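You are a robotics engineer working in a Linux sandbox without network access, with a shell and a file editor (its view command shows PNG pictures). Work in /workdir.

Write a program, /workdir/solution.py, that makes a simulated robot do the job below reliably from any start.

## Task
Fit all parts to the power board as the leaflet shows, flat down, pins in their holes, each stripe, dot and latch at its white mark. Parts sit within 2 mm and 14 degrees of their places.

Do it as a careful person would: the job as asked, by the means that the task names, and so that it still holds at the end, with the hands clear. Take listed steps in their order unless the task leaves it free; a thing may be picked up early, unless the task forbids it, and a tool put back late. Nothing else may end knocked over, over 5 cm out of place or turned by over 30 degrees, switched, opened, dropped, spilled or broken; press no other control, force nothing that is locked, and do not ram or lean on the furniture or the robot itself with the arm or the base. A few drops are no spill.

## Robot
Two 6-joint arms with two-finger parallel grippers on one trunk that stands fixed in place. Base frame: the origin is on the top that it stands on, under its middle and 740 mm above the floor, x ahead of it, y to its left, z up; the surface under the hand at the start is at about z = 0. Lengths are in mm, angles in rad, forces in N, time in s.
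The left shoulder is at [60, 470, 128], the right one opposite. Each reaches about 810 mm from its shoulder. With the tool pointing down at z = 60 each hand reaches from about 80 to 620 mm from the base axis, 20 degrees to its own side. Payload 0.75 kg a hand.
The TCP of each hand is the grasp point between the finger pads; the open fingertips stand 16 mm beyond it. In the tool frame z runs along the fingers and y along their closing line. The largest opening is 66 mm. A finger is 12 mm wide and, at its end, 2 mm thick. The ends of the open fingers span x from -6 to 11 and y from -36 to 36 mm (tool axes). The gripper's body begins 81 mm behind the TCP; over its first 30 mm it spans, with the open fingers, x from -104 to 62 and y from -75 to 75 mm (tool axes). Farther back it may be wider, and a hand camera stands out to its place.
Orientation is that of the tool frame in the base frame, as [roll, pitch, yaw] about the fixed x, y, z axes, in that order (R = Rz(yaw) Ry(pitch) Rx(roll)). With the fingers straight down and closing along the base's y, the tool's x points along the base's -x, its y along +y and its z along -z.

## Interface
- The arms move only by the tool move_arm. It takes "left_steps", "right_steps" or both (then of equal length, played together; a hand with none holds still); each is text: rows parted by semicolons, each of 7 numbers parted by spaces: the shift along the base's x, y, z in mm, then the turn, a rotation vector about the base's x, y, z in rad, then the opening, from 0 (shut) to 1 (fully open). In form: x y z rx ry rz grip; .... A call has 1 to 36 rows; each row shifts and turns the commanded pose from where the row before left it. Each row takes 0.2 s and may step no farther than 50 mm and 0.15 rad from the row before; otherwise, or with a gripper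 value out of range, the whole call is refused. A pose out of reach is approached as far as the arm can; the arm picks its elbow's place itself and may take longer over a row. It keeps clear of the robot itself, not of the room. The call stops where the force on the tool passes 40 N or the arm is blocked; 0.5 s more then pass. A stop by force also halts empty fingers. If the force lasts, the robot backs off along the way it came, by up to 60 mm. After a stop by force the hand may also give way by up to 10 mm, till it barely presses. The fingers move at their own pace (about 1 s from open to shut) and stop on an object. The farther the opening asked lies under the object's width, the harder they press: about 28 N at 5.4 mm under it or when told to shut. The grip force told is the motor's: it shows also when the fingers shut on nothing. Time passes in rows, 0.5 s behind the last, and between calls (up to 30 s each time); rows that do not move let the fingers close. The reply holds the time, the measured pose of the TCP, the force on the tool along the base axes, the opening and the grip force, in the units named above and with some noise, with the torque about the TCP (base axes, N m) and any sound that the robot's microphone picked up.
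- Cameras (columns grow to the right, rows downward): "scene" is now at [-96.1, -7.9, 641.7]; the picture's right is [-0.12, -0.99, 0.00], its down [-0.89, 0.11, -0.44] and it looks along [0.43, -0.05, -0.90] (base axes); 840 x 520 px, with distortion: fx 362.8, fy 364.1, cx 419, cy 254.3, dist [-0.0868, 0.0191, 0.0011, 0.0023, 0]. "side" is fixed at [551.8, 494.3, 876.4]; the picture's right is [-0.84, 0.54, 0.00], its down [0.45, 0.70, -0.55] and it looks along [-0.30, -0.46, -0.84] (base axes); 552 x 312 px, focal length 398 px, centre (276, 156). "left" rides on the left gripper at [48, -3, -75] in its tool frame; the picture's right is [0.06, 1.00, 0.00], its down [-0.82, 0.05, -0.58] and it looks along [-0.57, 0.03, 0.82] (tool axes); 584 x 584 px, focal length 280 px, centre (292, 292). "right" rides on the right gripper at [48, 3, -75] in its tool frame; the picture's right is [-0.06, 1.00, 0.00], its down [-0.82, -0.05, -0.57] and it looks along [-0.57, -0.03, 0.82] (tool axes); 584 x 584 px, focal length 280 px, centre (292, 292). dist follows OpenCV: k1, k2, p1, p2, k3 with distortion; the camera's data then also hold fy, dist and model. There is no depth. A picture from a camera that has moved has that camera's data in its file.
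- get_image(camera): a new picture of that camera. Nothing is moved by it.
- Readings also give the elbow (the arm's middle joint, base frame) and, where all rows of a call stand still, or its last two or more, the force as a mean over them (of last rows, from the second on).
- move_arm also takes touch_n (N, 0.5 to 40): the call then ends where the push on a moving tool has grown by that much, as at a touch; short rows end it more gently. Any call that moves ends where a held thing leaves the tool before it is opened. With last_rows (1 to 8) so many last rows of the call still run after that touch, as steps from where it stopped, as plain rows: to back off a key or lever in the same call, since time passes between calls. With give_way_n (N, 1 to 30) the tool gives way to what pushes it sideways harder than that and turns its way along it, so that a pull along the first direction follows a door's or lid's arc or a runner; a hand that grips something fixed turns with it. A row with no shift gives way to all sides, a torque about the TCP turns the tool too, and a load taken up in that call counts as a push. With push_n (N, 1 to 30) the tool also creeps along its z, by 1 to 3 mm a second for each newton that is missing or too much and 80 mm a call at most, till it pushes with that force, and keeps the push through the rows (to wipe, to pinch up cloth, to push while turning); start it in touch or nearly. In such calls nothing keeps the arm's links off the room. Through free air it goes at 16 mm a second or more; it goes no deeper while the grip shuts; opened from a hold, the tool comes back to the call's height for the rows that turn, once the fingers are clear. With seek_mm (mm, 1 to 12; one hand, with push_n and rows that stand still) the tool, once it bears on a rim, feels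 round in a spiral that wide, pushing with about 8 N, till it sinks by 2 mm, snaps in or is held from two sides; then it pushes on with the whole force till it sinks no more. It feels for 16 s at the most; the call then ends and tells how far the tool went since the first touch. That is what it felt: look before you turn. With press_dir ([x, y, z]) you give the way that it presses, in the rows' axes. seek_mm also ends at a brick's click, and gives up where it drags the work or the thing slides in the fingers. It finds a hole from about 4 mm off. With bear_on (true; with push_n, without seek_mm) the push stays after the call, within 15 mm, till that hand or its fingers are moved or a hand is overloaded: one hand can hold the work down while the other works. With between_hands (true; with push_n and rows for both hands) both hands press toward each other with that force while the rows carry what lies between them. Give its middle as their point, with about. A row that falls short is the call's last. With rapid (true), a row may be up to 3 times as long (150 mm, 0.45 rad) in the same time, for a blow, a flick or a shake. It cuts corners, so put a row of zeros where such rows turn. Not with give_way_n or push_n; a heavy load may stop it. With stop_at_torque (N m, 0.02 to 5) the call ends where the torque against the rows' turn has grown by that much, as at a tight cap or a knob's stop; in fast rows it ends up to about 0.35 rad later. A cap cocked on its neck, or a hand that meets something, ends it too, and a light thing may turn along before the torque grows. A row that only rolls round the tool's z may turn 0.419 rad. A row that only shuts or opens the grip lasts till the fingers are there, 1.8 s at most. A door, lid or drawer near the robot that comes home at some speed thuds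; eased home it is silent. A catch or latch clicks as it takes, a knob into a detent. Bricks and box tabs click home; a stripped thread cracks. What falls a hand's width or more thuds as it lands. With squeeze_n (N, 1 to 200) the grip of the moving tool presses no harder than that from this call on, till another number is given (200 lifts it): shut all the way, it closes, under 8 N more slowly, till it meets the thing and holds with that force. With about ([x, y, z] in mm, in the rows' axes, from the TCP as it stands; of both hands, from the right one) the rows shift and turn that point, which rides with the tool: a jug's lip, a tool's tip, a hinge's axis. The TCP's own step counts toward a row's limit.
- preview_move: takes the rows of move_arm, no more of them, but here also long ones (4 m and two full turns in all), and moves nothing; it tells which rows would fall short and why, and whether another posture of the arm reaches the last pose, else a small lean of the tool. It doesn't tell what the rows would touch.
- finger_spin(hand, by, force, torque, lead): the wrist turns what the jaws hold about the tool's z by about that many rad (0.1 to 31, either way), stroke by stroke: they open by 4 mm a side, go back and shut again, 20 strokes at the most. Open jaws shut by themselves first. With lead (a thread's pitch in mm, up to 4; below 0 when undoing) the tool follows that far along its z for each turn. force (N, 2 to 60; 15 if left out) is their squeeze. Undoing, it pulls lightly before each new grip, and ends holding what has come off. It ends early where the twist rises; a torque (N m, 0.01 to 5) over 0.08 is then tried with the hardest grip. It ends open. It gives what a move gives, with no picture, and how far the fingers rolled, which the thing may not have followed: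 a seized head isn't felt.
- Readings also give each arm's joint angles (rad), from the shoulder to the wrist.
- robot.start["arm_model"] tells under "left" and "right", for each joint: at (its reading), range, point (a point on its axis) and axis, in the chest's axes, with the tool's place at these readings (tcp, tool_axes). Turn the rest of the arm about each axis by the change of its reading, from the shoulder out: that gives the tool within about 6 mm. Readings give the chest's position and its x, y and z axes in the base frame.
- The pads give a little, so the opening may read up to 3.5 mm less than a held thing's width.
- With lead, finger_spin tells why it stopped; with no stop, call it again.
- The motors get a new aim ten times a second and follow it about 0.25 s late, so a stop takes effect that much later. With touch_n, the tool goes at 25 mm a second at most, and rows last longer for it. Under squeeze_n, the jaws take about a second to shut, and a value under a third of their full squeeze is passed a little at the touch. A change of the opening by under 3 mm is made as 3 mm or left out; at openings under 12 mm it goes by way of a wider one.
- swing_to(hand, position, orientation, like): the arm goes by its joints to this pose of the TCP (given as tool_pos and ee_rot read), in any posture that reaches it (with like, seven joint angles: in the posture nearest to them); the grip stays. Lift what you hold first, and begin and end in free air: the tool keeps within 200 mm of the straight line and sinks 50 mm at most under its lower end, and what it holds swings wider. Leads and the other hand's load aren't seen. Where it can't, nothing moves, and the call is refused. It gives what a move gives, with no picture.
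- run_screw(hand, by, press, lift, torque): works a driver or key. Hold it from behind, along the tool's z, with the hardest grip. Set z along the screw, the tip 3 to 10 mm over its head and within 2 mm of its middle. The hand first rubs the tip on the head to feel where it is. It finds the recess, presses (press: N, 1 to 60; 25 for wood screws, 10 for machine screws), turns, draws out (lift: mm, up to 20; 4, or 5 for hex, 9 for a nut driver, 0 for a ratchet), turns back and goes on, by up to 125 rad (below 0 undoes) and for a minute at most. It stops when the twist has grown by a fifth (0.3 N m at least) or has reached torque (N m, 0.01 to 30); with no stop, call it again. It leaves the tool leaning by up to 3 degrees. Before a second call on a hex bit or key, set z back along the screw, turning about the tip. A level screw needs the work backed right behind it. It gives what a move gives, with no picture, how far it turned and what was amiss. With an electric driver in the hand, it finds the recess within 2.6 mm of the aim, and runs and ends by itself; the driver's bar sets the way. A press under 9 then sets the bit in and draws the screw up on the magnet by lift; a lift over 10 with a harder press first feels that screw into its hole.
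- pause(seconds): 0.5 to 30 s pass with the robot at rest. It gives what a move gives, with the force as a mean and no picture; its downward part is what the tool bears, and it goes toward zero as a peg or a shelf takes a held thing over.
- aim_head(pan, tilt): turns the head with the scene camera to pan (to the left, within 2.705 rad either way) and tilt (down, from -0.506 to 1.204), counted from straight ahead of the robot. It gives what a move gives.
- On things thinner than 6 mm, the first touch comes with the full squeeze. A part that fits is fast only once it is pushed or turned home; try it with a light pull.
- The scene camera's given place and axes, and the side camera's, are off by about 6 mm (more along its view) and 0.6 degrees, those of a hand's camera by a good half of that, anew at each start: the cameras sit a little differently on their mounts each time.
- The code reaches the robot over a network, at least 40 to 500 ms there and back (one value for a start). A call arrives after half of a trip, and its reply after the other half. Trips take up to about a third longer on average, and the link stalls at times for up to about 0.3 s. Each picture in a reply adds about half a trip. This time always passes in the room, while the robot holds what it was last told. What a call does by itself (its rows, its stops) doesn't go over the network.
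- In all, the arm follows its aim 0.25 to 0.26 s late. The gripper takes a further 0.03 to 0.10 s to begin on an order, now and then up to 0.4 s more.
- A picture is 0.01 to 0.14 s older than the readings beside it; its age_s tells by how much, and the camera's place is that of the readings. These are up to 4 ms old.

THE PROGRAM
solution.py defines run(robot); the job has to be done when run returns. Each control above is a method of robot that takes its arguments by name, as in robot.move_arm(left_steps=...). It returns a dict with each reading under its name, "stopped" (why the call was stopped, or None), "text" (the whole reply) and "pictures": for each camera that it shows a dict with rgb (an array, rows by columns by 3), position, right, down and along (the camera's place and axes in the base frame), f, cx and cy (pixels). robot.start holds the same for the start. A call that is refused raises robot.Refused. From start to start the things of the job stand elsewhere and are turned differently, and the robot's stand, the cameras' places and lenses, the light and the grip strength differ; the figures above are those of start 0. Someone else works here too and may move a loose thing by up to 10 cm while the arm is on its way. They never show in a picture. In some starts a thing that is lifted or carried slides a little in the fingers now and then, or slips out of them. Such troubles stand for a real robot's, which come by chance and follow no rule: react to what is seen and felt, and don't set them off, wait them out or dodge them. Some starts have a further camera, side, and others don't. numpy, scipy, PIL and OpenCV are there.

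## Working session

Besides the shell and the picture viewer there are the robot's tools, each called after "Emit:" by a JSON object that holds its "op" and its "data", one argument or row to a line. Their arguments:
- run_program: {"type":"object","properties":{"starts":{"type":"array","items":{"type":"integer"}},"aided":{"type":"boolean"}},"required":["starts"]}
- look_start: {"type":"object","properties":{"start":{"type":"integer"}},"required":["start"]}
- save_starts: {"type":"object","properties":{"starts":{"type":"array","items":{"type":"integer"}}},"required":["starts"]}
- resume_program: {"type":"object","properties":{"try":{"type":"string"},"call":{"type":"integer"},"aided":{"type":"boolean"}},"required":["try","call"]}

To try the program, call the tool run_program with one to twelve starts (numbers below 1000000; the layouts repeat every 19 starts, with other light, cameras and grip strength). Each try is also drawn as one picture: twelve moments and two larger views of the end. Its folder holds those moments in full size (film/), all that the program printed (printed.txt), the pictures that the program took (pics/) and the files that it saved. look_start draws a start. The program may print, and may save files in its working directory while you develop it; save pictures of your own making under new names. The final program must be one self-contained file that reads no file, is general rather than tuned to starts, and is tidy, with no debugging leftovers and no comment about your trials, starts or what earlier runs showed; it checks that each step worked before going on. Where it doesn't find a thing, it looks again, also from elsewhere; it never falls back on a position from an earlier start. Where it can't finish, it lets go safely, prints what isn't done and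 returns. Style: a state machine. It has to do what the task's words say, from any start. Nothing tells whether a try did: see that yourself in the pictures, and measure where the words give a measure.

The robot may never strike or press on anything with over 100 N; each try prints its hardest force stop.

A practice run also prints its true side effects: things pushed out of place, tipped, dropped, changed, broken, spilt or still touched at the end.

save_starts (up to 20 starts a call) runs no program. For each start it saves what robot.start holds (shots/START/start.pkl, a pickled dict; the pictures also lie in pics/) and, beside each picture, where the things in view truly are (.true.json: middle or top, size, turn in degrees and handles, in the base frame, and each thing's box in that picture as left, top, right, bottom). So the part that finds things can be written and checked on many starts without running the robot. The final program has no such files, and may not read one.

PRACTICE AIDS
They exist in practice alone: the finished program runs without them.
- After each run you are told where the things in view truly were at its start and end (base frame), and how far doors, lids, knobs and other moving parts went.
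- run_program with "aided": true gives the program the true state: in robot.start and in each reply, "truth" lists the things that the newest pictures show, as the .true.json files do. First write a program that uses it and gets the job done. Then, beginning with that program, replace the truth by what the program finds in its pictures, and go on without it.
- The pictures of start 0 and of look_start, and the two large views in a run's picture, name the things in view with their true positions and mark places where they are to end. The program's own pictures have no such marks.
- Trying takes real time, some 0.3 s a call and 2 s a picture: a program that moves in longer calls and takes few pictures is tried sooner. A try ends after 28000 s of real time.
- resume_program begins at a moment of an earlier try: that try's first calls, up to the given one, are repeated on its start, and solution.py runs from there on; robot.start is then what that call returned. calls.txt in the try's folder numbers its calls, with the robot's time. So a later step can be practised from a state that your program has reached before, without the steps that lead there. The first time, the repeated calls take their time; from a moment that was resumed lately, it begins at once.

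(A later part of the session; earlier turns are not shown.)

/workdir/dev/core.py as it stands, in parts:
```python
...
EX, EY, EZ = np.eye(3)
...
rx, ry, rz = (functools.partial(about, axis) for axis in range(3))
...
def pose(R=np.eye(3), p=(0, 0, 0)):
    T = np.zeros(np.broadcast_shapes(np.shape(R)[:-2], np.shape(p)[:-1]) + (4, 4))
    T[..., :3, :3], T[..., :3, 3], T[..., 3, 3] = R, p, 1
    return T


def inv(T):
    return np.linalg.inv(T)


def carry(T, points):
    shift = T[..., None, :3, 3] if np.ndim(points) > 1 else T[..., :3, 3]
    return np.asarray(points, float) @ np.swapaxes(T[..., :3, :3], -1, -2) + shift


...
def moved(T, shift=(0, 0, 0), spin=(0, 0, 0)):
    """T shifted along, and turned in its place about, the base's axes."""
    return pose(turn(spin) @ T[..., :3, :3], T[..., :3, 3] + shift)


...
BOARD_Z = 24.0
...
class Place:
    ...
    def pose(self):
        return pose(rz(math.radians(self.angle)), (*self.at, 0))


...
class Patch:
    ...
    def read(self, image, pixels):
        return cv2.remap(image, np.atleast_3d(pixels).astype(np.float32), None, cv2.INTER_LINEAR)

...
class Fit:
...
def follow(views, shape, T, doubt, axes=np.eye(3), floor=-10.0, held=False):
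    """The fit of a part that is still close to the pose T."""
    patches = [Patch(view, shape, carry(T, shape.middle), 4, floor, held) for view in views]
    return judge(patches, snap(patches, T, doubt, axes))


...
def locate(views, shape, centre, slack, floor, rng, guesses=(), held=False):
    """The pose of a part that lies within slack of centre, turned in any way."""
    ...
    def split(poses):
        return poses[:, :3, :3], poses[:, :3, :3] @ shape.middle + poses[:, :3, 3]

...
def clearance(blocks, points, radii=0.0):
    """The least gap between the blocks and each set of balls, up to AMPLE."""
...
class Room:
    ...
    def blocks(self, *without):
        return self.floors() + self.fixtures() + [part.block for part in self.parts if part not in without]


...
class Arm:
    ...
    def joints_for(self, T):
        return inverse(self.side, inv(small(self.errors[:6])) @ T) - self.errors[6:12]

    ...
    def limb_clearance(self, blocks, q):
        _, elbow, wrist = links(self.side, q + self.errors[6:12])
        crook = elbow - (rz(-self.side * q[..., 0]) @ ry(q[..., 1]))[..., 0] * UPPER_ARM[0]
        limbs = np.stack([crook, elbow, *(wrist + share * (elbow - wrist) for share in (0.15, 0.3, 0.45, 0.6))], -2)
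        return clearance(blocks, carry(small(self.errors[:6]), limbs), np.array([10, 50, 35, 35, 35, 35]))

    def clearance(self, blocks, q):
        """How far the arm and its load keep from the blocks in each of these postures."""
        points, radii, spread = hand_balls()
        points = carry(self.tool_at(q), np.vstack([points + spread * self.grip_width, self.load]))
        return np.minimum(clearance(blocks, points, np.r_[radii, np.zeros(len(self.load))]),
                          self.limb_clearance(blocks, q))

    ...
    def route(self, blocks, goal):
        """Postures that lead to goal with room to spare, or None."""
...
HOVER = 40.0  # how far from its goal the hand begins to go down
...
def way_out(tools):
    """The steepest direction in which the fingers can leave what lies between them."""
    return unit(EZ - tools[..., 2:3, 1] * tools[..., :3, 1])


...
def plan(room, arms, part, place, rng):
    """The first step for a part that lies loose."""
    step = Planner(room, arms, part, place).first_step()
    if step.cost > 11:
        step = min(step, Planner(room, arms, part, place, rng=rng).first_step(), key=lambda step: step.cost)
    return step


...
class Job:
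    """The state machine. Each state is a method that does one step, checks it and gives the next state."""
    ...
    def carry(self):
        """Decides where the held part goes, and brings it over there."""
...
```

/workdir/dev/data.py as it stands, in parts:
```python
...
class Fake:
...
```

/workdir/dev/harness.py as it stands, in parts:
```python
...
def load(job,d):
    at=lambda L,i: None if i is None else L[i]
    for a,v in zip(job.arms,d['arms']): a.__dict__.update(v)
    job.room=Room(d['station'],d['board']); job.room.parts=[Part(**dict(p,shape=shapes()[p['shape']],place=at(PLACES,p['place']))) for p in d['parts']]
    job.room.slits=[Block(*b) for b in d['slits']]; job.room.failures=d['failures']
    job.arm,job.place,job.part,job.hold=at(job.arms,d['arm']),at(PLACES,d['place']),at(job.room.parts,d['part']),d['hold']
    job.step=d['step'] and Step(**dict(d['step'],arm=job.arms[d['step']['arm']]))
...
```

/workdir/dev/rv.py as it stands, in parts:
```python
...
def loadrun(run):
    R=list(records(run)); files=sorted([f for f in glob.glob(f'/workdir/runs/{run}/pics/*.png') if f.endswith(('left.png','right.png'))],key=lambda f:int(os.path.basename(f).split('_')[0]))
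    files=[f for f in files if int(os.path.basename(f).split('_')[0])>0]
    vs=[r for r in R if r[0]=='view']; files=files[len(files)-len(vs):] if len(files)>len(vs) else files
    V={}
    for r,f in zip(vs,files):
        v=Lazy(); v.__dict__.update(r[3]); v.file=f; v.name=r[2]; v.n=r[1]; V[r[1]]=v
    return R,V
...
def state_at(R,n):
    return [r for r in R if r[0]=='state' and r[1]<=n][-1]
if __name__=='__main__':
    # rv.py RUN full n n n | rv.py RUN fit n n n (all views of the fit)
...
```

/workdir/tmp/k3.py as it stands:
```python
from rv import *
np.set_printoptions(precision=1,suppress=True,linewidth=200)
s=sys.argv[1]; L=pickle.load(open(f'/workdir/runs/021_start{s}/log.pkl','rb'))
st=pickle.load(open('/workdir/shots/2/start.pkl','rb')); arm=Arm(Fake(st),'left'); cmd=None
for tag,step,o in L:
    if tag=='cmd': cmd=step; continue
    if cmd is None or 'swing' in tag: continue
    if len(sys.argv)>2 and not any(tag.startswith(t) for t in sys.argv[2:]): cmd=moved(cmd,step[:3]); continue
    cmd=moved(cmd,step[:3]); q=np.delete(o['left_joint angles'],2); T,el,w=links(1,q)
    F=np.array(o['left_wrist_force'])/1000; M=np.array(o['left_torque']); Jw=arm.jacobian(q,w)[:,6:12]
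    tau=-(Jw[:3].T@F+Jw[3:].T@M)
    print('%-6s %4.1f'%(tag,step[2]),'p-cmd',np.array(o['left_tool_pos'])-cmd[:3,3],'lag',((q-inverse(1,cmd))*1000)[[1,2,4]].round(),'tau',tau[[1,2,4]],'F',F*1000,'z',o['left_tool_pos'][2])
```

```bash
cd /workdir/dev; export PYTHONPATH=.:$PYTHONPATH
for s in 4 18; do python3 ../tmp/k3.py $s near | awk 'NR==1||NR==4||NR==9||NR==10||NR==13||NR==18||NR==19'; python3 ../tmp/k3.py $s push rest up | head -10; done
```

```text
near   -20.0 p-cmd [-0.8  0.8 -0.9] lag [1. 2. 3.] tau [ 0.2  0.7 -0.2] F [ 0.5 -2.1  2.4] z 109.1
near    3.5 p-cmd [-2.1  2.  -8.7] lag [15. 14. -7.] tau [-0.4 -1.   0.2] F [-2.3  1.2 -3.2] z 111.8
near    3.5 p-cmd [ -1.8   2.  -12.6] lag [28. 13. -7.] tau [-1.6 -0.7  0.2] F [ 1.3 -1.8 -4.2] z 125.4
near    3.5 p-cmd [ -2.2   2.1 -12.8] lag [27. 14. -6.] tau [-1.1 -0.9  0.2] F [ 0.1 -0.3 -3.9] z 128.7
near   -3.5 p-cmd [-0.3  0.4 -4.7] lag [16. -2.  3.] tau [-0.6  0.8 -0.2] F [ 3.6 -3.3  1.7] z 126.3
near   -3.5 p-cmd [-0.6  1.3  0. ] lag [-2.  2.  3.] tau [ 0.6  0.8 -0.2] F [ 1.1 -0.4  3.2] z 113.5
near   -3.5 p-cmd [-0.5  1.2 -0.1] lag [-2.  2.  3.] tau [ 0.5  0.9 -0.2] F [ 1.  -1.4  3.2] z 109.9
push    0.0 p-cmd [-1.2  0.9 -2.4] lag [4. 0. 4.] tau [ 2.7  1.6 -0.2] F [ 1.3 -2.5  5.7] z 38.6
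push    0.0 p-cmd [-1.2  0.9 -2.5] lag [4. 2. 4.] tau [ 3.6  1.9 -0. ] F [-0.6 -0.4  6.5] z 38.5
push7   0.0 p-cmd [-1.2  0.8 -2.5] lag [4. 2. 2.] tau [ 5.2  3.3 -0.3] F [ 3.4 -5.3 11.1] z 38.5
rest    0.0 p-cmd [-1.2  0.8 -2.5] lag [3. 2. 2.] tau [ 5.3  3.1 -0.3] F [ 1.2 -4.4 10.8] z 38.5
up      3.0 p-cmd [-1.2  0.8 -5.5] lag [ 5.  8. -6.] tau [3.  1.5 0. ] F [-0.9  1.5  5. ] z 38.5
up      3.0 p-cmd [-1.4  1.2 -8.4] lag [  7.  14. -12.] tau [1.3 0.  0.2] F [-3.4  6.4  0.5] z 38.6
up      3.0 p-cmd [-1.6  2.2 -8.9] lag [ 9. 14. -7.] tau [ 0.8 -0.8  0.2] F [-6.8 10.9 -1.5] z 41.1
up      3.0 p-cmd [ -2.1   2.6 -12. ] lag [ 11.  18. -12.] tau [ 0.5 -0.3  0.2] F [-3.9  5.6 -0.8] z 41.0
up      3.0 p-cmd [ -2.4   3.  -13.1] lag [13. 20. -9.] tau [ 0.4 -0.8  0.2] F [-5.1  9.6 -1.9] z 42.9
up      3.0 p-cmd [ -2.5   3.4 -15.1] lag [ 14.  24. -11.] tau [ 0.2 -0.8  0.2] F [-4.   8.8 -2. ] z 43.9
near   -20.0 p-cmd [-1.   0.6 -2.3] lag [ 8. -1.  6.] tau [ 0.   0.9 -0.2] F [ 2.2 -2.2  2.5] z 107.7
near    3.5 p-cmd [ -3.1   2.6 -10.9] lag [21. 16. -3.] tau [-1.1 -1.1  0.2] F [ 0.   1.1 -4.6] z 109.6
near    3.5 p-cmd [ -3.    2.5 -14.3] lag [30. 16. -5.] tau [-1.6 -1.2  0.2] F [ 0.8 -0.2 -5.2] z 123.7
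near    3.5 p-cmd [ -2.3   2.  -14.3] lag [32. 14. -5.] tau [-1.4 -0.9  0.2] F [ 1.4  0.2 -4.4] z 127.2
near   -3.5 p-cmd [-1.5  1.2 -7. ] lag [20.  4.  3.] tau [-1.   0.8 -0.2] F [ 3.9 -4.7  1.2] z 124.0
near   -3.5 p-cmd [-0.7  0.6  1.4] lag [-2. -1.  7.] tau [ 0.5  0.5 -0.2] F [0.7 0.2 2.6] z 114.9
near   -3.5 p-cmd [-0.8  0.1  1.7] lag [-4. -3.  8.] tau [ 0.8  1.2 -0.2] F [ 1.6 -1.1  4.1] z 111.7
push    0.0 p-cmd [-1.1  1.2  2.7] lag [  4. -15.  25.] tau [ 4.5  3.1 -0.3] F [ 4.2 -7.7 10.3] z 43.7
push    0.0 p-cmd [-1.1  1.2  2.7] lag [  3. -15.  23.] tau [ 2.4  1.8 -0.1] F [ 2.3 -5.1  5.7] z 43.7
push7   0.0 p-cmd [-1.1  1.2  2.7] lag [  3. -14.  21.] tau [ 5.5  3.8 -0.3] F [ 4.5 -8.3 12.3] z 43.7
rest    0.0 p-cmd [-1.1  1.2  2.7] lag [  3. -12.  21.] tau [ 5.2  3.6 -0.3] F [ 4.7 -8.7 11.9] z 43.7
up      3.0 p-cmd [-1.1  1.2 -0.3] lag [ 3. -6. 13.] tau [2.  1.2 0.1] F [ 0.1 -0.5  3.4] z 43.7
up      3.0 p-cmd [-1.9  2.3 -3.4] lag [ 5.  0. 12.] tau [ 0.5 -0.4  0.2] F [-3.2  6.2 -1. ] z 43.6
up      3.0 p-cmd [-1.9  3.1 -5.2] lag [ 7.  4. 12.] tau [ 0.2 -1.   0.2] F [-5.6 10.6 -2.4] z 44.8
up      3.0 p-cmd [-2.5  3.9 -7.3] lag [11.  6. 11.] tau [-0.1 -1.   0.2] F [-5.2  9.2 -2.8] z 45.7
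up      3.0 p-cmd [-2.3  3.8 -8.3] lag [13.  6. 12.] tau [ 0.1 -0.9  0.2] F [-5.1  9.1 -2.4] z 47.7
up      3.0 p-cmd [ -2.5   4.2 -10.1] lag [14. 10. 10.] tau [-0.  -0.9  0.2] F [-5.2  8.7 -2.6] z 48.9
```

```bash
cd /workdir/runs; awk '$1>=230 && $1<=320' 015_start1/out.txt | grep -v "slip?" | cut -c1-130 | head -70; cd ../dev; export PYTHONPATH=.:$PYTHONPATH; grep -n "examined drum" ../runs/015_start*/out.txt | cut -c1-140
```

```text
230 CHECK CN3 q 4.4 [-0.2 -0.1 -1.  -1.3 -0.3  0.6]
230 == choose CN3 t=354 cpu=54 real=522
230 == examine L2 t=354 cpu=54 real=522
236 examined drum choke q 3.3 last 2.4 tilt 91 [243.4 -35.1  15. ] moved [-0.2  0.2  0.4] 1
236 == grasp L2 t=365 cpu=56 real=534
237 plan left cost 11.6 rest 0 open 23.3 closing [-1.   0.1  0. ] tilt 1
239  sight q 4.3 [-0.1 -0.3 -0.  -0.  -0.   0.2]
241  sight q 4.2 [ 0.  -0.3 -0.  -0.  -0.  -0.1]
243  arrived [ 0.7 -0.7  0.3] [-0.2 -0.2  0.1] dz -0.3 [ 0.6 -3.7  3.6]
244  sight q 4.0 [-0.2  0.1 -0.  -0.  -0.   0.4]
245  shut 11.6 of 12.3 33.4
247  hold q 0.6 [-0.2  0.  -0.1  0.   0.1 -0.1] open 11.6
247 == carry L2 t=385 cpu=57 real=554
247 carry cost 11.5 rest 0 [286.9 224.   20.1]
248 == set_down L2 t=389 cpu=57 real=558
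249  hold q 0.4 [-0.1  0.1 -0.   0.  -0.1  0. ] open 11.6
249  miss [ 0.2 -1.3 41.3 -0.3 -0.1  0. ] [ 5.9 -7.  -1.3]
251  hold q 0.4 [-0.  -0.2  0.   0.  -0.3 -0.2] open 11.6
251  miss [-0.   0.1 12.5 -0.1  0.   0.4] [ 1.5 -1.1  4.8]
253  down [ 0.6 -0.6 -0.   0.  -0.1  0.2] [ 0.9  0.1 10.2]
255  let go 23.7 [-0.2 -0.2  0. ] lift [ 0.2  1.3 -1.   0.4  0.2  0. ]
256 == choose L2 t=399 cpu=57 real=571
256 == examine L2 t=399 cpu=57 real=571
263 examined drum choke q 2.8 last 3.3 tilt 89 [287.4 215.5  20.4] moved [0.8 0.1 0.3] 21
263 == grasp L2 t=413 cpu=58 real=588
263 plan right cost 6.1 rest 1 open 23.2 closing [-0.9  0.5  0. ] tilt 45
265  sight q 2.4 [-0.1  0.2  0.   0.  -0.   0.1]
267  sight q 2.3 [-0.  -0.1  0.   0.1 -0.   0.1]
269  arrived [-0.2  0.7  1.5] [-0.5  0.   0.1] dz -0.9 [ -7.  -17.6   2.5]
270  sight q 0.9 [-0.3 -0.3  0.   0.  -0.   0.4]
270 SETBACK grasp it is not where it was
270 == recover L2 t=424 cpu=59 real=600
271 == choose L2 t=426 cpu=59 real=603
271 == examine L2 t=426 cpu=59 real=603
277 examined drum choke q 2.7 last 2.7 tilt 89 [287.3 215.8  19.8] moved [ 0.   0.2 -0.6] 74
277 == grasp L2 t=440 cpu=60 real=619
277 plan right cost 6.8 rest 1 open 23.2 closing [0.7 0.7 0. ] tilt 45
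279  sight q 2.4 [ 0.2  0.8  0.   0.  -0.  -0.1]
281  sight q 2.3 [-0.1 -0.   0.   0.  -0.   0.6]
283  arrived [ 0.2 -1.6 -1.1] [ 0.1 -0.1 -0.6] dz 0.6 [1.8 3.2 2.5]
284  sight q 1.3 [-0.3  0.1  0.   0.  -0.   0.6]
285  shut 11.3 of 12.2 33.5
287  hold q 1.1 [-0.1 -0.2 -0.   0.   0.2  0. ] open 11.4
287 == carry L2 t=452 cpu=60 real=640
287 carry cost 3.7 rest 1 [ 272.6 -327.8   14. ]
288 == stand L2 t=458 cpu=60 real=647
289  hold q 3.1 [ 0.1  0.   0.1 -0.   0.6 -0. ] open 11.4
289  miss [ 3.1 -0.8 45.5  0.1 -0.4  0.2] [-6.2 -5.2  0.7]
291  hold q 2.9 [ 0.1  0.1  0.1 -0.   0.5 -0. ] open 11.4
291  miss [ 0.1  1.1 15.6 -0.3 -0.   0.1] [3.5 1.5 3.5]
293  hold q 3.0 [ 0.1  0.1  0.  -0.1  0.4 -0.1] open 11.4
293  miss [-0.2  1.   8.2 -0.1 -0.1  0.2] [1.7 1.6 3. ]
295  hold q 2.9 [ 0.1  0.2  0.  -0.1  0.3 -0.1] open 11.4
295  miss [ 0.1  1.   3.1  0.  -0.1  0.3] [3.3 4.4 9.7]
297  hold q 2.9 [ 0.1  0.2  0.  -0.1  0.3 -0.1] open 11.4
297  miss [-0.3  0.3  3.4 -0.1  0.1  0.3] [3.7 4.7 7.6]
299  hold q 2.9 [ 0.1  0.2  0.  -0.1  0.3 -0.1] open 11.4
299  miss [-0.6 -0.1  3.3 -0.2  0.1  0.3] [2.9 4.6 6.9]
301  hold q 2.9 [ 0.1  0.2  0.  -0.1  0.3 -0.1] open 11.4
301  miss [-0.4 -0.6  3.4 -0.3  0.3  0.2] [-7.6 -3.5  7. ]
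303  hold q 3.0 [ 0.1  0.2  0.  -0.1  0.3 -0.1] open 11.4
303  miss [-0.2 -0.4  3.3 -0.6  0.6  0.1] [-7.  -6.7  6.4]
305  hold q 3.0 [ 0.1  0.2  0.  -0.1  0.3 -0.1] open 11.4
305  miss [-0.1 -0.5  3.2 -0.6  0.6  0.1] [9.1 7.8 9.4]
307  hold q 3.0 [ 0.1  0.2  0.  -0.1  0.3 -0.1] open 11.4
307  miss [ 0.4 -0.3  3.3 -0.6  0.5  0.1] [-5.8 -3.2  8.1]
309  hold q 3.0 [ 0.1  0.1  0.  -0.1  0.3 -0.1] open 11.4
309  miss [ 0.  -0.3  3.3 -0.7  0.3  0.2] [9.7 4.8 7.8]
311  hold q 3.0 [ 0.1  0.2  0.  -0.1  0.3 -0.1] open 11.4
311  miss [ 0.6 -0.4  3.3 -0.6  0.5  0.2] [-7.8 -3.3  8.7]
../runs/015_start1/out.txt:179:236 examined drum choke q 3.3 last 2.4 tilt 91 [243.4 -35.1  15. ] moved [-0.2  0.2  0.4] 1
../runs/015_start1/out.txt:201:263 examined drum choke q 2.8 last 3.3 tilt 89 [287.4 215.5  20.4] moved [0.8 0.1 0.3] 21
../runs/015_start1/out.txt:212:277 examined drum choke q 2.7 last 2.7 tilt 89 [287.3 215.8  19.8] moved [ 0.   0.2 -0.6] 74
../runs/015_start4/out.txt:288:347 examined drum choke q 3.9 last 4.0 tilt 91 [ 193.3 -224.     6.1] moved [0.3 0.2 0.3] 2
../runs/015_start4/out.txt:310:372 examined drum choke q 3.1 last 2.6 tilt 92 [ 336.1 -210.2   20.2] moved [ 0.1 -0.5  0.1] 4
../runs/015_start4/out.txt:339:400 examined drum choke q 2.6 last 2.6 tilt 1 [ 440.5 -325.3   21.7] moved [ 0.3  0.2 -0.2] 25
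../runs/015_start8/out.txt:244:295 examined drum choke q 4.3 last 4.0 tilt 90 [ 140.8 -226.     6.2] moved [-0.5  0.1 -0.1] 6
../runs/015_start8/out.txt:265:320 examined drum choke q 3.8 last 3.5 tilt 90 [ 251.7 -222.3   20.6] moved [ 0.  -0.2  0.5] 9
../runs/015_start8/out.txt:292:350 examined drum choke q 3.0 last 2.8 tilt 2 [ 387.3 -337.5   22. ] moved [ 0.4 -0.5 -0.4] 3
```

```bash
cd /workdir/dev; export PYTHONPATH=.:$PYTHONPATH; python3 rv.py 015_start1 fit 263 277 284 287 295 247
```

```text
(no output)
```

View /workdir/tmp/a.png

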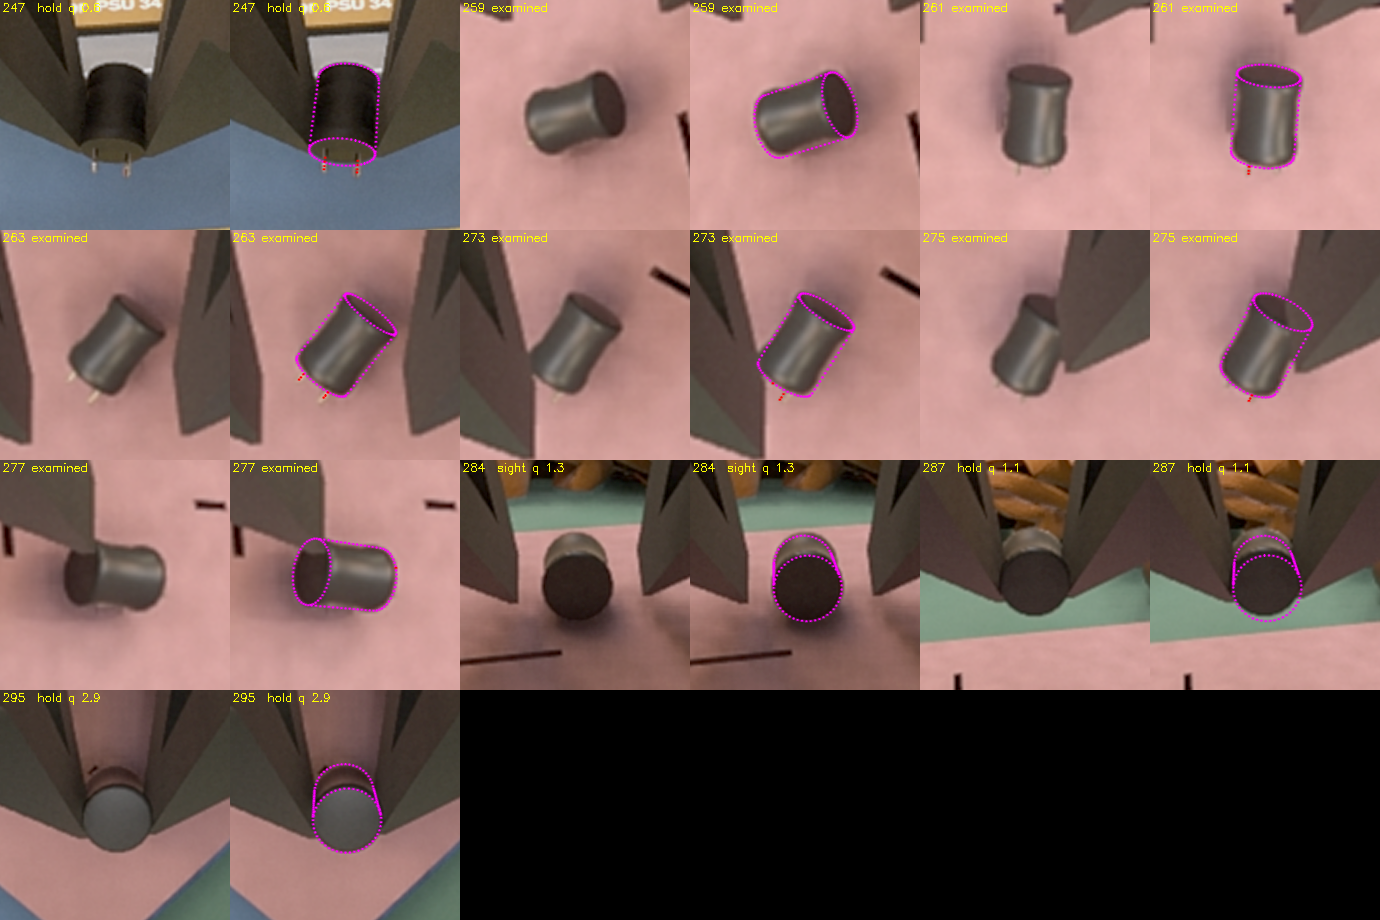

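```bash
cd /workdir/dev; export PYTHONPATH=.:$PYTHONPATH; grep -E " board |== insert" ../runs/015_start4/out.txt | awk '/insert/{printf "\n%s: ",$4} /board/{printf "%s ",$3}'; echo; python3 rv.py 015_start4 full 657 663 696 698 700 711; python3 -c "
import cv2;im=cv2.imread('/workdir/tmp/mosaic.png');print(im.shape);cv2.imwrite('/workdir/tmp/b.png',cv2.resize(im,None,fx=.7,fy=.7,interpolation=cv2.INTER_AREA))"
```

```text
CN1: 38 20 15 18 20 20 
CN1: 34 21 16 17 19 
CN2: 35 31 25 21 19 
CN3: 33 22 19 13 12 
L2: 55 32 24 21 21 21 21 19 
K1: 65 55 48 42 41 
L1: 30 29 25 23 21 
CX1: 33 23 20 20 
CX2: 32 30 28 25 
T1: 29 30 28 28 
T2: 15 7 3 4 2 
T2: 17 7 3 4 3 5 
C2: 29 27 24 20 
(950, 1400, 3)
```

View /workdir/tmp/a.png

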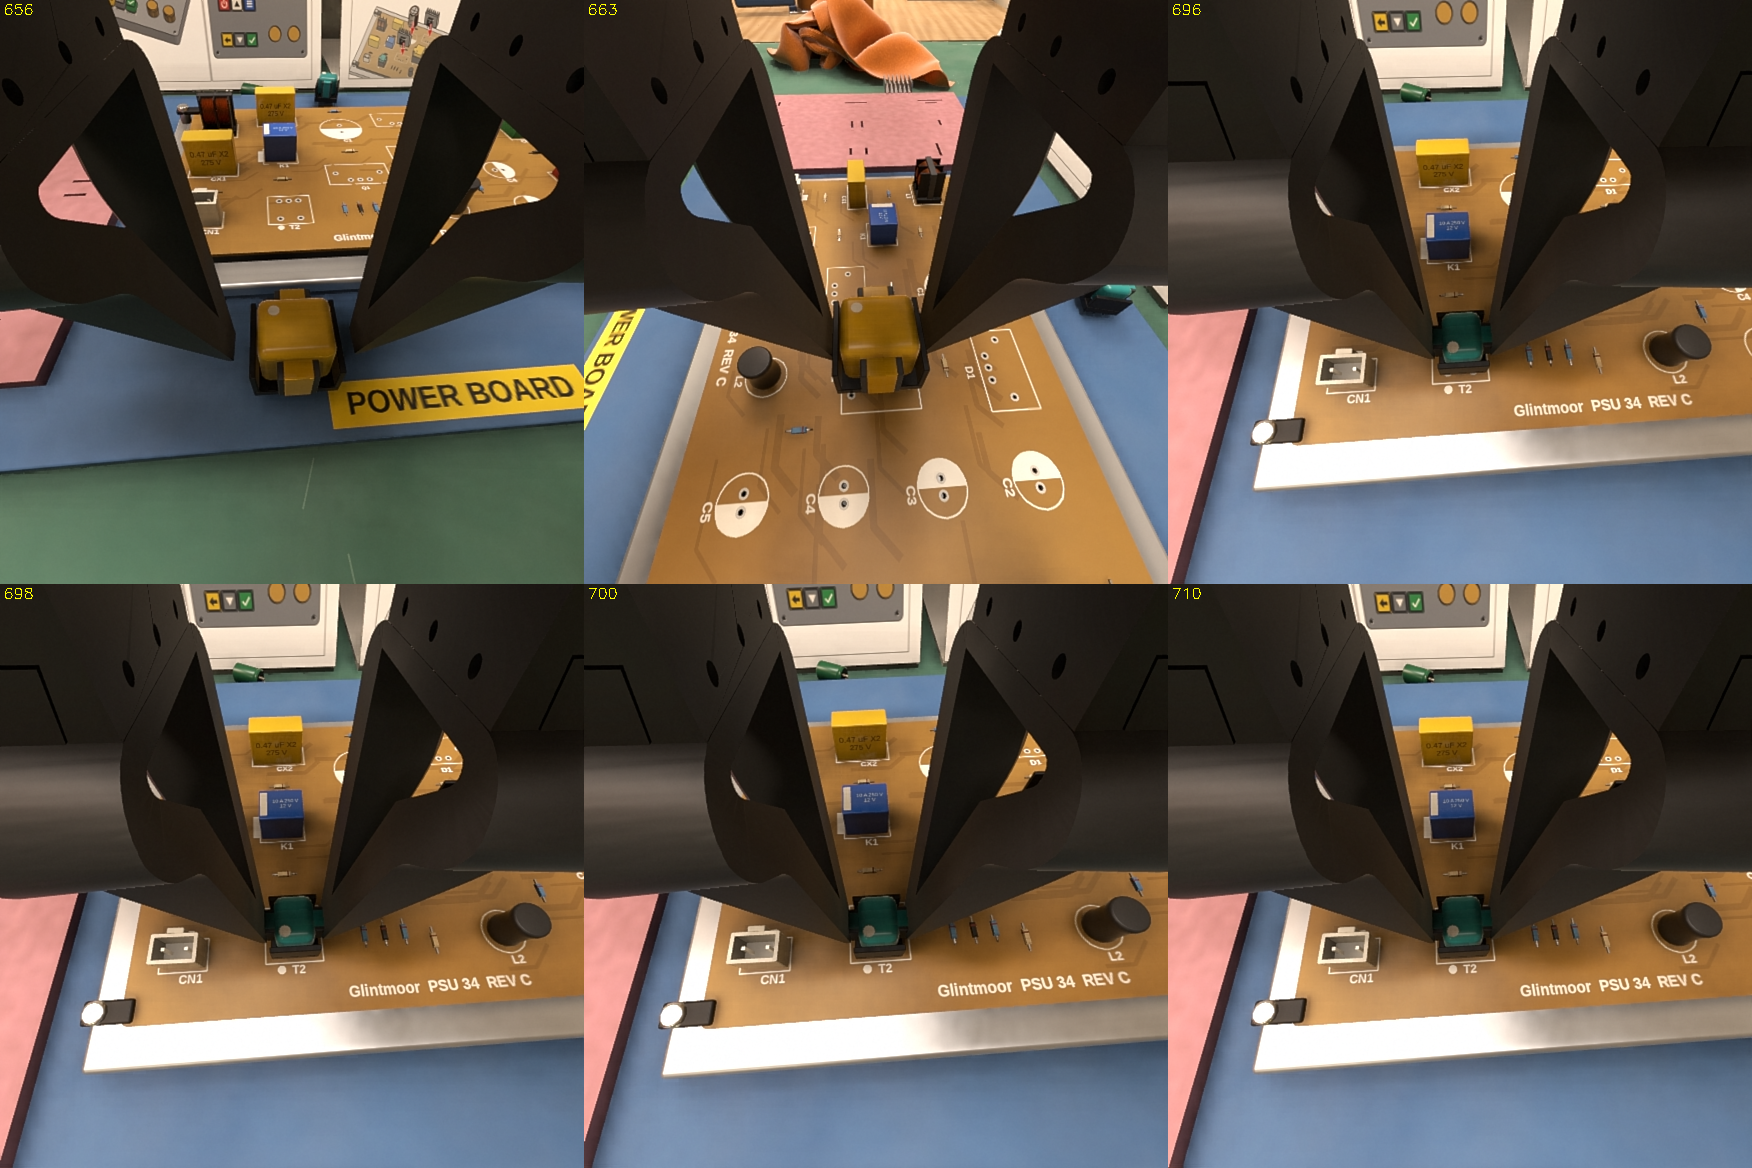

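View /workdir/tmp/b.png

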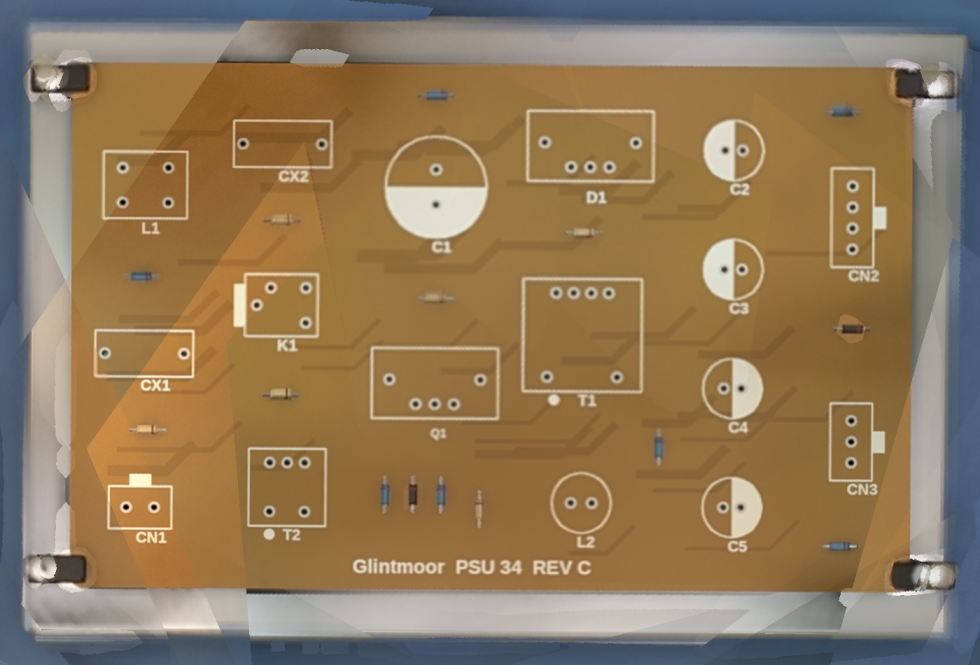

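```bash
cd /workdir/dev; export PYTHONPATH=.:$PYTHONPATH; python3 rv.py 015_start4 fit 156 162 189; cat data.py | head -70
```

```text
from core import *
import pickle,time,json,glob,os,sys
sys.path.insert(0,'/workdir/tmp'); from mont import mont
np.set_printoptions(precision=2,suppress=True,linewidth=190)
class Fake:
    def __init__(s,st): s.start=st
def load007(s):
    f=f'/workdir/tmp/cal007_{s}.pkl'
    st=pickle.load(open(f'/workdir/shots/{s}/start.pkl','rb')); arms={h:Arm(Fake(st),h) for h in SIDES}
    L=pickle.load(open(f'/workdir/runs/007_start{s}/log.pkl','rb'))
    D=pickle.load(open('/workdir/tmp/reg.pkl','rb')); V=D['007',s]+D.get(('004',s),[])
    board=V[0]['B']; Bt=board.copy()
    S=[(arms[d['h']],inverse(SIDES[d['h']],d['told']@inv(camera_mount(SIDES[d['h']]))),inv(d['B'])@d['cam']) for d in V]
    board,m=calibrate(list(arms.values()),S,board)
    views=[]
    for i,e in enumerate(L):
        if e[0]!='pic': continue
        v=View(e[2]); v.tag=e[4]; v.name=e[1]; v.i=i; v.truth=e[5]
        if e[1] in SIDES:
            a=arms[e[1]]; v.q=inverse(a.side,v.told@inv(camera_mount(a.side))); v.tool=a.tool_at(v.q); v.pose=v.tool@a.mount; v.opening=e[3][e[1]+'_opening']
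        views.append(v)
    return arms,board,board@inv(Bt),views
def gains(views,board):
    rng=np.random.default_rng(0); brown=carry(board,np.c_[rng.uniform(-115,115,300),rng.uniform(-70,70,300),np.zeros(300)])
    for h in SIDES:
        A=[]
        for v in views:
            if v.tag=='calib' and v.name==h:
                u=v.project(brown); ok=v.holds(u)&(u[:,1]<240); A.append(v.rgb[u[ok,1].round().astype(int),u[ok,0].round().astype(int)])
        g=BOARD_BROWN/np.median(np.vstack(A),0)
        for v in views:
            if v.name==h: v.gain=g
def groups007(s):
    arms,board,W,views=load007(s); gains(views,board); G={}
    for v in views:
        if isinstance(v.tag,tuple): G.setdefault((v.tag[0],tuple(v.tag[1])),[]).append(v)
    return [(n.replace(' 2','').replace('bulk','bulk capacitor'),carry(W,p),V) for (n,p),V in G.items()]
def overlay(v,shape,T,size=200,half=None,text='',lines=True):
    c=carry(T,shape.middle); u=v.project(c); sc=v.f/((c-v.pose[:3,3])@v.pose[:3,2]); half=half or shape.radius+5
    k=size/(2*half*sc); M=np.array([[-k,0,size/2+k*u[0]],[0,-k,size/2+k*u[1]]])
    im=cv2.warpAffine(v.rgb[:,:,::-1],M,(size,size),flags=cv2.INTER_CUBIC); im=(255*np.clip(im*v.gain[::-1]/255.,0,1)**0.7).astype(np.uint8)
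    f=lambda p: np.round((v.project(carry(T,p))@M[:,:2].T+M[:,2])*16).astype(int)
    if lines:
        pts,_,w,pin=shape.lines(carry(inv(T),v.pose[:3,3]))
        for p,i in zip(f(pts),pin): cv2.circle(im,tuple(p),10,(0,0,255) if i else (255,0,255),-1,cv2.LINE_AA,4)
    cv2.putText(im,text,(2,11),0,.38,(0,255,255))
    return im
def mkview(d):
    v=View.__new__(View); v.__dict__.update(d); return v
def loadlog(run):
    D=pickle.load(open(f'/workdir/runs/{run}/log.pkl','rb')); V=[]
    for t,n,d in D['views']:
        v=mkview(d); v.tag=t; v.name=n; V.append(v)
    D['views']=V; return D
RUNS={1:'011_start1',**{s:f'012_start{s}' for s in (3,4,5,6,8,11,12)}}
for d in glob.glob('/workdir/runs/013_start*/log.pkl'): RUNS[int(d.split('start')[1].split('/')[0])]=d.split('/')[-2]
def truth(s,board):
    th={}
    for f in glob.glob(f'/workdir/shots/{s}/pics/*.true.json'):
        for t in json.load(open(f))['things']: th[(t['name'],tuple(t['centre']))]=t
    b=[t for t in th.values() if t['name']=='power board'][0]; W=board@inv(pose(rz(np.radians(b['yaw'])),(*b['centre'][:2],24)))
    return [(t['name'],carry(W,t['centre']),t['tilt']) for t in th.values() if t['name']!='power board']
def loadroom(s):
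    D=loadlog(RUNS[s]); V=[v for v in D['views'] if v.name!='scene']
    for h in SIDES:
        g=balance([v for v in V if v.name==h and v.tag=='calib'],D['board'])
        for v in V:
            if v.name==h: v.gain=g
    f=f'/workdir/tmp/st{s}.pkl'
    if not os.path.exists(f): pickle.dump(find_station(V,1.0,np.radians(np.arange(-2,2.1,.25)))[0],open(f,'wb'))
```

View /workdir/tmp/a.png

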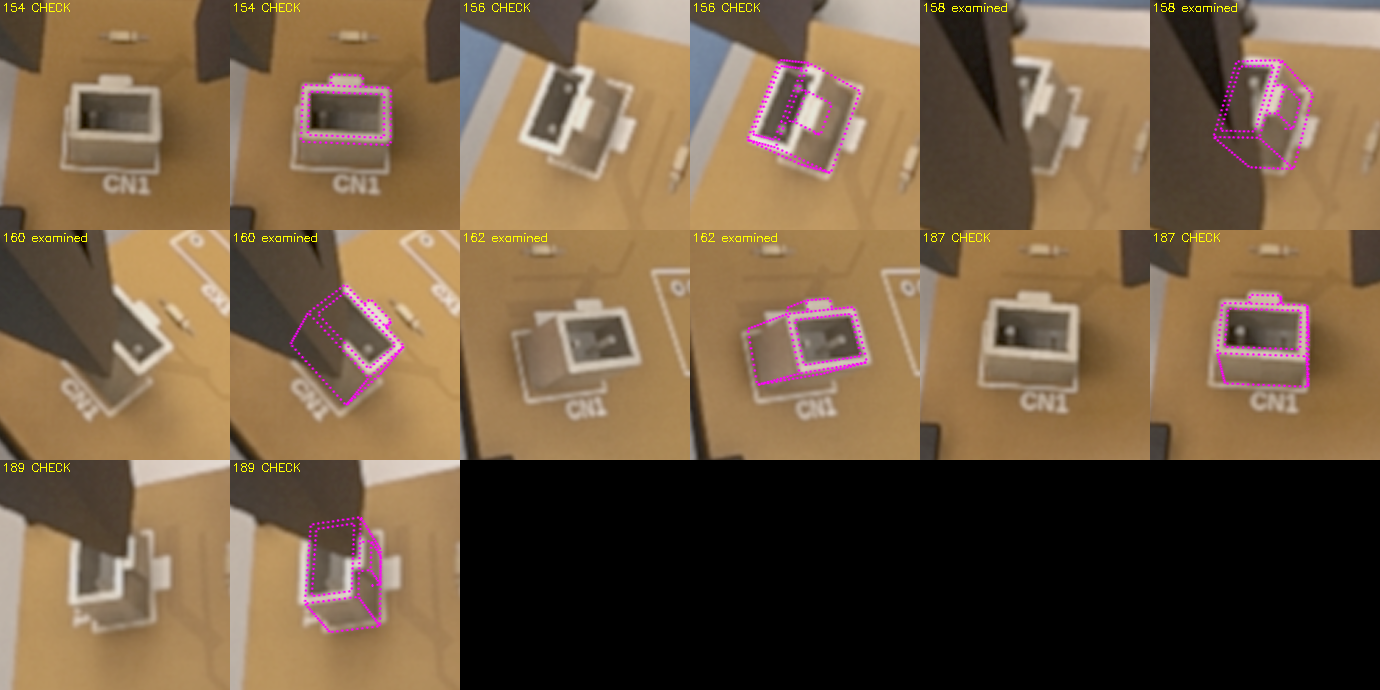

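```bash
cd /workdir/dev; export PYTHONPATH=.:$PYTHONPATH; cat >> rv.py <<'E'
def job_at(run,R,n):
    """A Job loaded from the last state record at or before call n."""
    ns={}; ns.update(globals()); exec(open('/workdir/dev/harness.py').read().split('def note')[0].split('SPY=None')[1].split('\n',1)[1],ns)
    s=run.split('start')[1]; st=pickle.load(open('/workdir/shots/0/start.pkl','rb'))
    job=Job(Fake(st)); r=state_at(R,n); ns['load'](job,r[4]); return job
E
python3 - <<'E'
s=open('rv.py').read(); i=s.index("if __name__=='__main__':"); j=s.index('def job_at'); open('rv.py','w').write(s[:i]+s[j:]+s[i:j])
E
cat > ../tmp/c1.py <<'E'
from rv import *
rng=np.random.default_rng(0); TIGHT=(0.3,0.3,0.15,0.005,0.005,0.02)
for run in ('015_start4','015_start8','015_start1'):
    R,V=loadrun(run)
    for r in R:
        if r[0]=='fit' and r[2]=='CHECK':
            job=job_at(run,R,r[1]-1); views=[V[n] for n in sorted(V) if n<=r[1]][-r[3][2]:]; sh=job.part.shape
            seat=job.room.board@job.place.pose
            if sh.two_way and seat[:3,0]@job.part.pose[:3,0]<0: seat=seat@pose(rz(np.pi))
            q=lambda T: follow(views,sh,T,TIGHT,floor=BOARD_Z).quality
            best=locate(views,sh,carry(seat,sh.middle),3,BOARD_Z,rng,[seat])
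            print(run[4:],r[1],job.place.label,'seat %.2f best %.2f | z-4 %.2f z+4 %.2f z-2 %.2f tiltx %.2f tilty %.2f flip %.2f dx2 %.2f'%(q(seat),best.quality,q(moved(seat,-4*EZ)),q(moved(seat,4*EZ)),q(moved(seat,-2*EZ)),q(seat@pose(rx(.25))),q(seat@pose(ry(.25))),q(seat@pose(rz(np.pi))),q(moved(seat,2*EX))))
E
python3 ../tmp/c1.py
cat > ../tmp/c2.py <<'E'
from rv import *
for run,n in (('015_start8',171),('015_start8',238),('015_start1',167)):
    R,V=loadrun(run); rs=[r for r in R if r[0]=='state' and r[1]==n]; print([r[3] for r in rs])
    job=job_at(run,R,n); arm=job.arm
    if job.hold is not None: goal=arm.joints_for(moved(job.step.end@inv(job.hold),HOVER*EZ)); blocks=job.room.blocks(job.part)
    else:
        st=plan(job.room,job.arms,job.part,job.place,np.random.default_rng(0)); T=job.part.pose@st.grip; arm=st.arm; goal=arm.joints_for(moved(T,HOVER*way_out(T))); blocks=job.room.blocks()
    print(arm.name,arm.q,goal,arm.clearance(blocks,np.array([arm.q,goal])) if not np.isnan(goal).any() else None, arm.route(blocks,goal))
    P=np.linspace(arm.q,goal,12); print(arm.clearance(blocks,P),arm.limb_clearance(blocks,P))
E
python3 ../tmp/c2.py
```

```text
start4 156 CN1 seat 2.63 best 2.67 | z-4 2.20 z+4 1.46 z-2 2.78 tiltx 1.47 tilty 1.70 flip 2.20 dx2 2.26
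start4 189 CN1 seat 3.10 best 2.88 | z-4 2.68 z+4 1.55 z-2 3.08 tiltx 1.37 tilty 2.12 flip 2.67 dx2 2.17
start4 278 CN2 seat 3.59 best 3.84 | z-4 3.24 z+4 1.62 z-2 3.74 tiltx 2.04 tilty 2.75 flip 3.27 dx2 3.35
start4 341 CN3 seat 4.39 best 4.51 | z-4 3.94 z+4 2.43 z-2 4.50 tiltx 1.88 tilty 3.38 flip 3.71 dx2 3.61
start4 434 L2 seat 2.16 best 2.02 | z-4 1.70 z+4 1.57 z-2 1.93 tiltx 0.59 tilty 1.03 flip 2.16 dx2 1.28
start4 468 K1 seat 3.38 best 3.39 | z-4 2.86 z+4 2.21 z-2 3.36 tiltx 2.00 tilty 2.25 flip 2.70 dx2 3.05
start4 501 L1 seat 3.56 best 3.54 | z-4 2.62 z+4 2.66 z-2 3.09 tiltx 1.76 tilty 2.30 flip 3.56 dx2 3.51
start4 560 CX1 seat 3.22 best 3.20 | z-4 2.54 z+4 2.73 z-2 2.99 tiltx 2.40 tilty 2.37 flip 3.22 dx2 3.16
start4 592 CX2 seat 3.63 best 3.49 | z-4 3.12 z+4 2.66 z-2 3.44 tiltx 1.93 tilty 2.77 flip 3.63 dx2 2.54
start4 674 T1 seat 3.20 best 3.14 | z-4 2.68 z+4 2.30 z-2 3.17 tiltx 1.26 tilty 2.32 flip 3.06 dx2 2.34
start4 721 T2 seat 3.68 best 3.70 | z-4 2.96 z+4 2.28 z-2 3.58 tiltx 1.49 tilty 2.54 flip 3.23 dx2 2.49
start8 154 CN1 seat 3.88 best 3.92 | z-4 3.30 z+4 2.25 z-2 3.71 tiltx 2.52 tilty 2.27 flip 3.71 dx2 3.47
start8 222 CN2 seat 3.31 best 3.38 | z-4 2.50 z+4 1.95 z-2 3.04 tiltx 2.37 tilty 2.41 flip 3.04 dx2 2.86
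start8 289 CN3 seat 3.22 best 4.13 | z-4 3.44 z+4 2.37 z-2 3.83 tiltx 3.28 tilty 2.20 flip 3.22 dx2 3.99
start8 397 L2 seat 1.99 best 2.01 | z-4 1.43 z+4 1.06 z-2 1.72 tiltx 0.25 tilty 0.34 flip 1.99 dx2 0.85
start8 462 K1 seat 0.86 best 3.49 | z-4 1.15 z+4 0.48 z-2 1.07 tiltx 1.68 tilty 0.80 flip 0.82 dx2 0.68
start8 493 K1 seat 3.59 best 3.62 | z-4 3.13 z+4 2.46 z-2 3.49 tiltx 2.89 tilty 2.29 flip 2.89 dx2 3.53
start8 577 L1 seat 3.86 best 3.93 | z-4 3.18 z+4 2.81 z-2 3.58 tiltx 1.84 tilty 2.37 flip 3.86 dx2 3.66
start8 672 CX1 seat 3.48 best 3.46 | z-4 3.11 z+4 2.80 z-2 3.39 tiltx 2.38 tilty 2.62 flip 3.48 dx2 3.30
start1 129 CN1 seat 3.45 best 3.45 | z-4 3.06 z+4 2.82 z-2 3.38 tiltx 1.66 tilty 2.56 flip 2.82 dx2 2.76
start1 161 CN2 seat 3.60 best 3.96 | z-4 3.32 z+4 2.16 z-2 3.94 tiltx 2.00 tilty 2.64 flip 3.37 dx2 3.00
start1 230 CN3 seat 4.20 best 4.37 | z-4 3.65 z+4 2.34 z-2 4.27 tiltx 2.55 tilty 3.20 flip 3.78 dx2 3.27
['carry', 'recover']
right [-0.26  0.2   2.2   0.84  1.35 -2.54] [ 0.59 -0.14  2.5  -1.1   0.43 -1.5 ] [ 3.58 15.  ] None
[  3.58  15.     1.03  -9.95 -14.71 -13.68  -8.28   0.59  12.19  15.    15.    15.  ] [15. 15. 15. 15. 15. 15. 15. 15. 15. 15. 15. 15.]
['carry', 'recover']
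right [ 0.96  0.03  2.42 -0.41  1.43  2.67] [ 0.45 -0.08  2.24 -0.15  0.67 -2.51] [ 7.37 15.  ] None
[ 7.37 15.   15.   13.77  6.92  0.1  -0.46  2.56  7.61 14.75 15.   15.  ] [15. 15. 15. 15. 15. 15. 15. 15. 15. 15. 15. 15.]
['grasp', 'recover', 'choose', 'examine']
right [-0.18 -0.14  2.33  0.19  1.29  2.36] [-0.25 -0.2   2.45  0.37  1.14 -2.3 ] [15. 15.] None
[15.    8.79 -1.15 -0.77  5.4  15.   15.   15.   15.   15.   15.   15.  ] [15. 15. 15. 15. 15. 15. 15. 15. 15. 15. 15. 15.]
```

```bash
cd /workdir/dev; export PYTHONPATH=.:$PYTHONPATH; cp -r ../src ../tmp/src_ctx6; python3 - <<'E'
from data import *
for s in range(19):
    th={}
    for f in glob.glob(f'/workdir/shots/{s}/pics/*.true.json'):
        for t in json.load(open(f))['things']: th[(t['name'],tuple(t['centre']))]=t
    print(s,[(t['centre'],t['tilt']) for t in th.values() if t['name']=='drum choke'],end='; ')
E
```

```text
0 [([164.0, -52.0, 14.0], 90)]; 1 [([240.0, -36.0, 15.0], 90)]; 2 [([218.0, 148.0, 14.0], 90)]; 3 [([180.0, 36.0, 14.0], 90)]; 4 [([195.0, -227.0, 7.0], 90)]; 5 [([238.0, -181.0, 14.0], 90)]; 6 [([225.0, -124.0, 14.0], 90)]; 7 [([126.0, 14.0, 7.0], 90)]; 8 [([145.0, -220.0, 6.0], 90)]; 9 [([82.0, -107.0, 7.0], 90)]; 10 [([207.0, -38.0, 14.0], 90)]; 11 [([157.0, -165.0, 7.0], 90)]; 12 [([219.0, -242.0, 14.0], 90)]; 13 [([173.0, -188.0, 7.0], 90)]; 14 [([230.0, -120.0, 14.0], 90)]; 15 [([173.0, -105.0, 14.0], 90)]; 16 [([198.0, 41.0, 6.0], 90)]; 17 [([220.0, -171.0, 20.0], 0)]; 18 [([199.0, 40.0, 15.0], 90)]; 
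```

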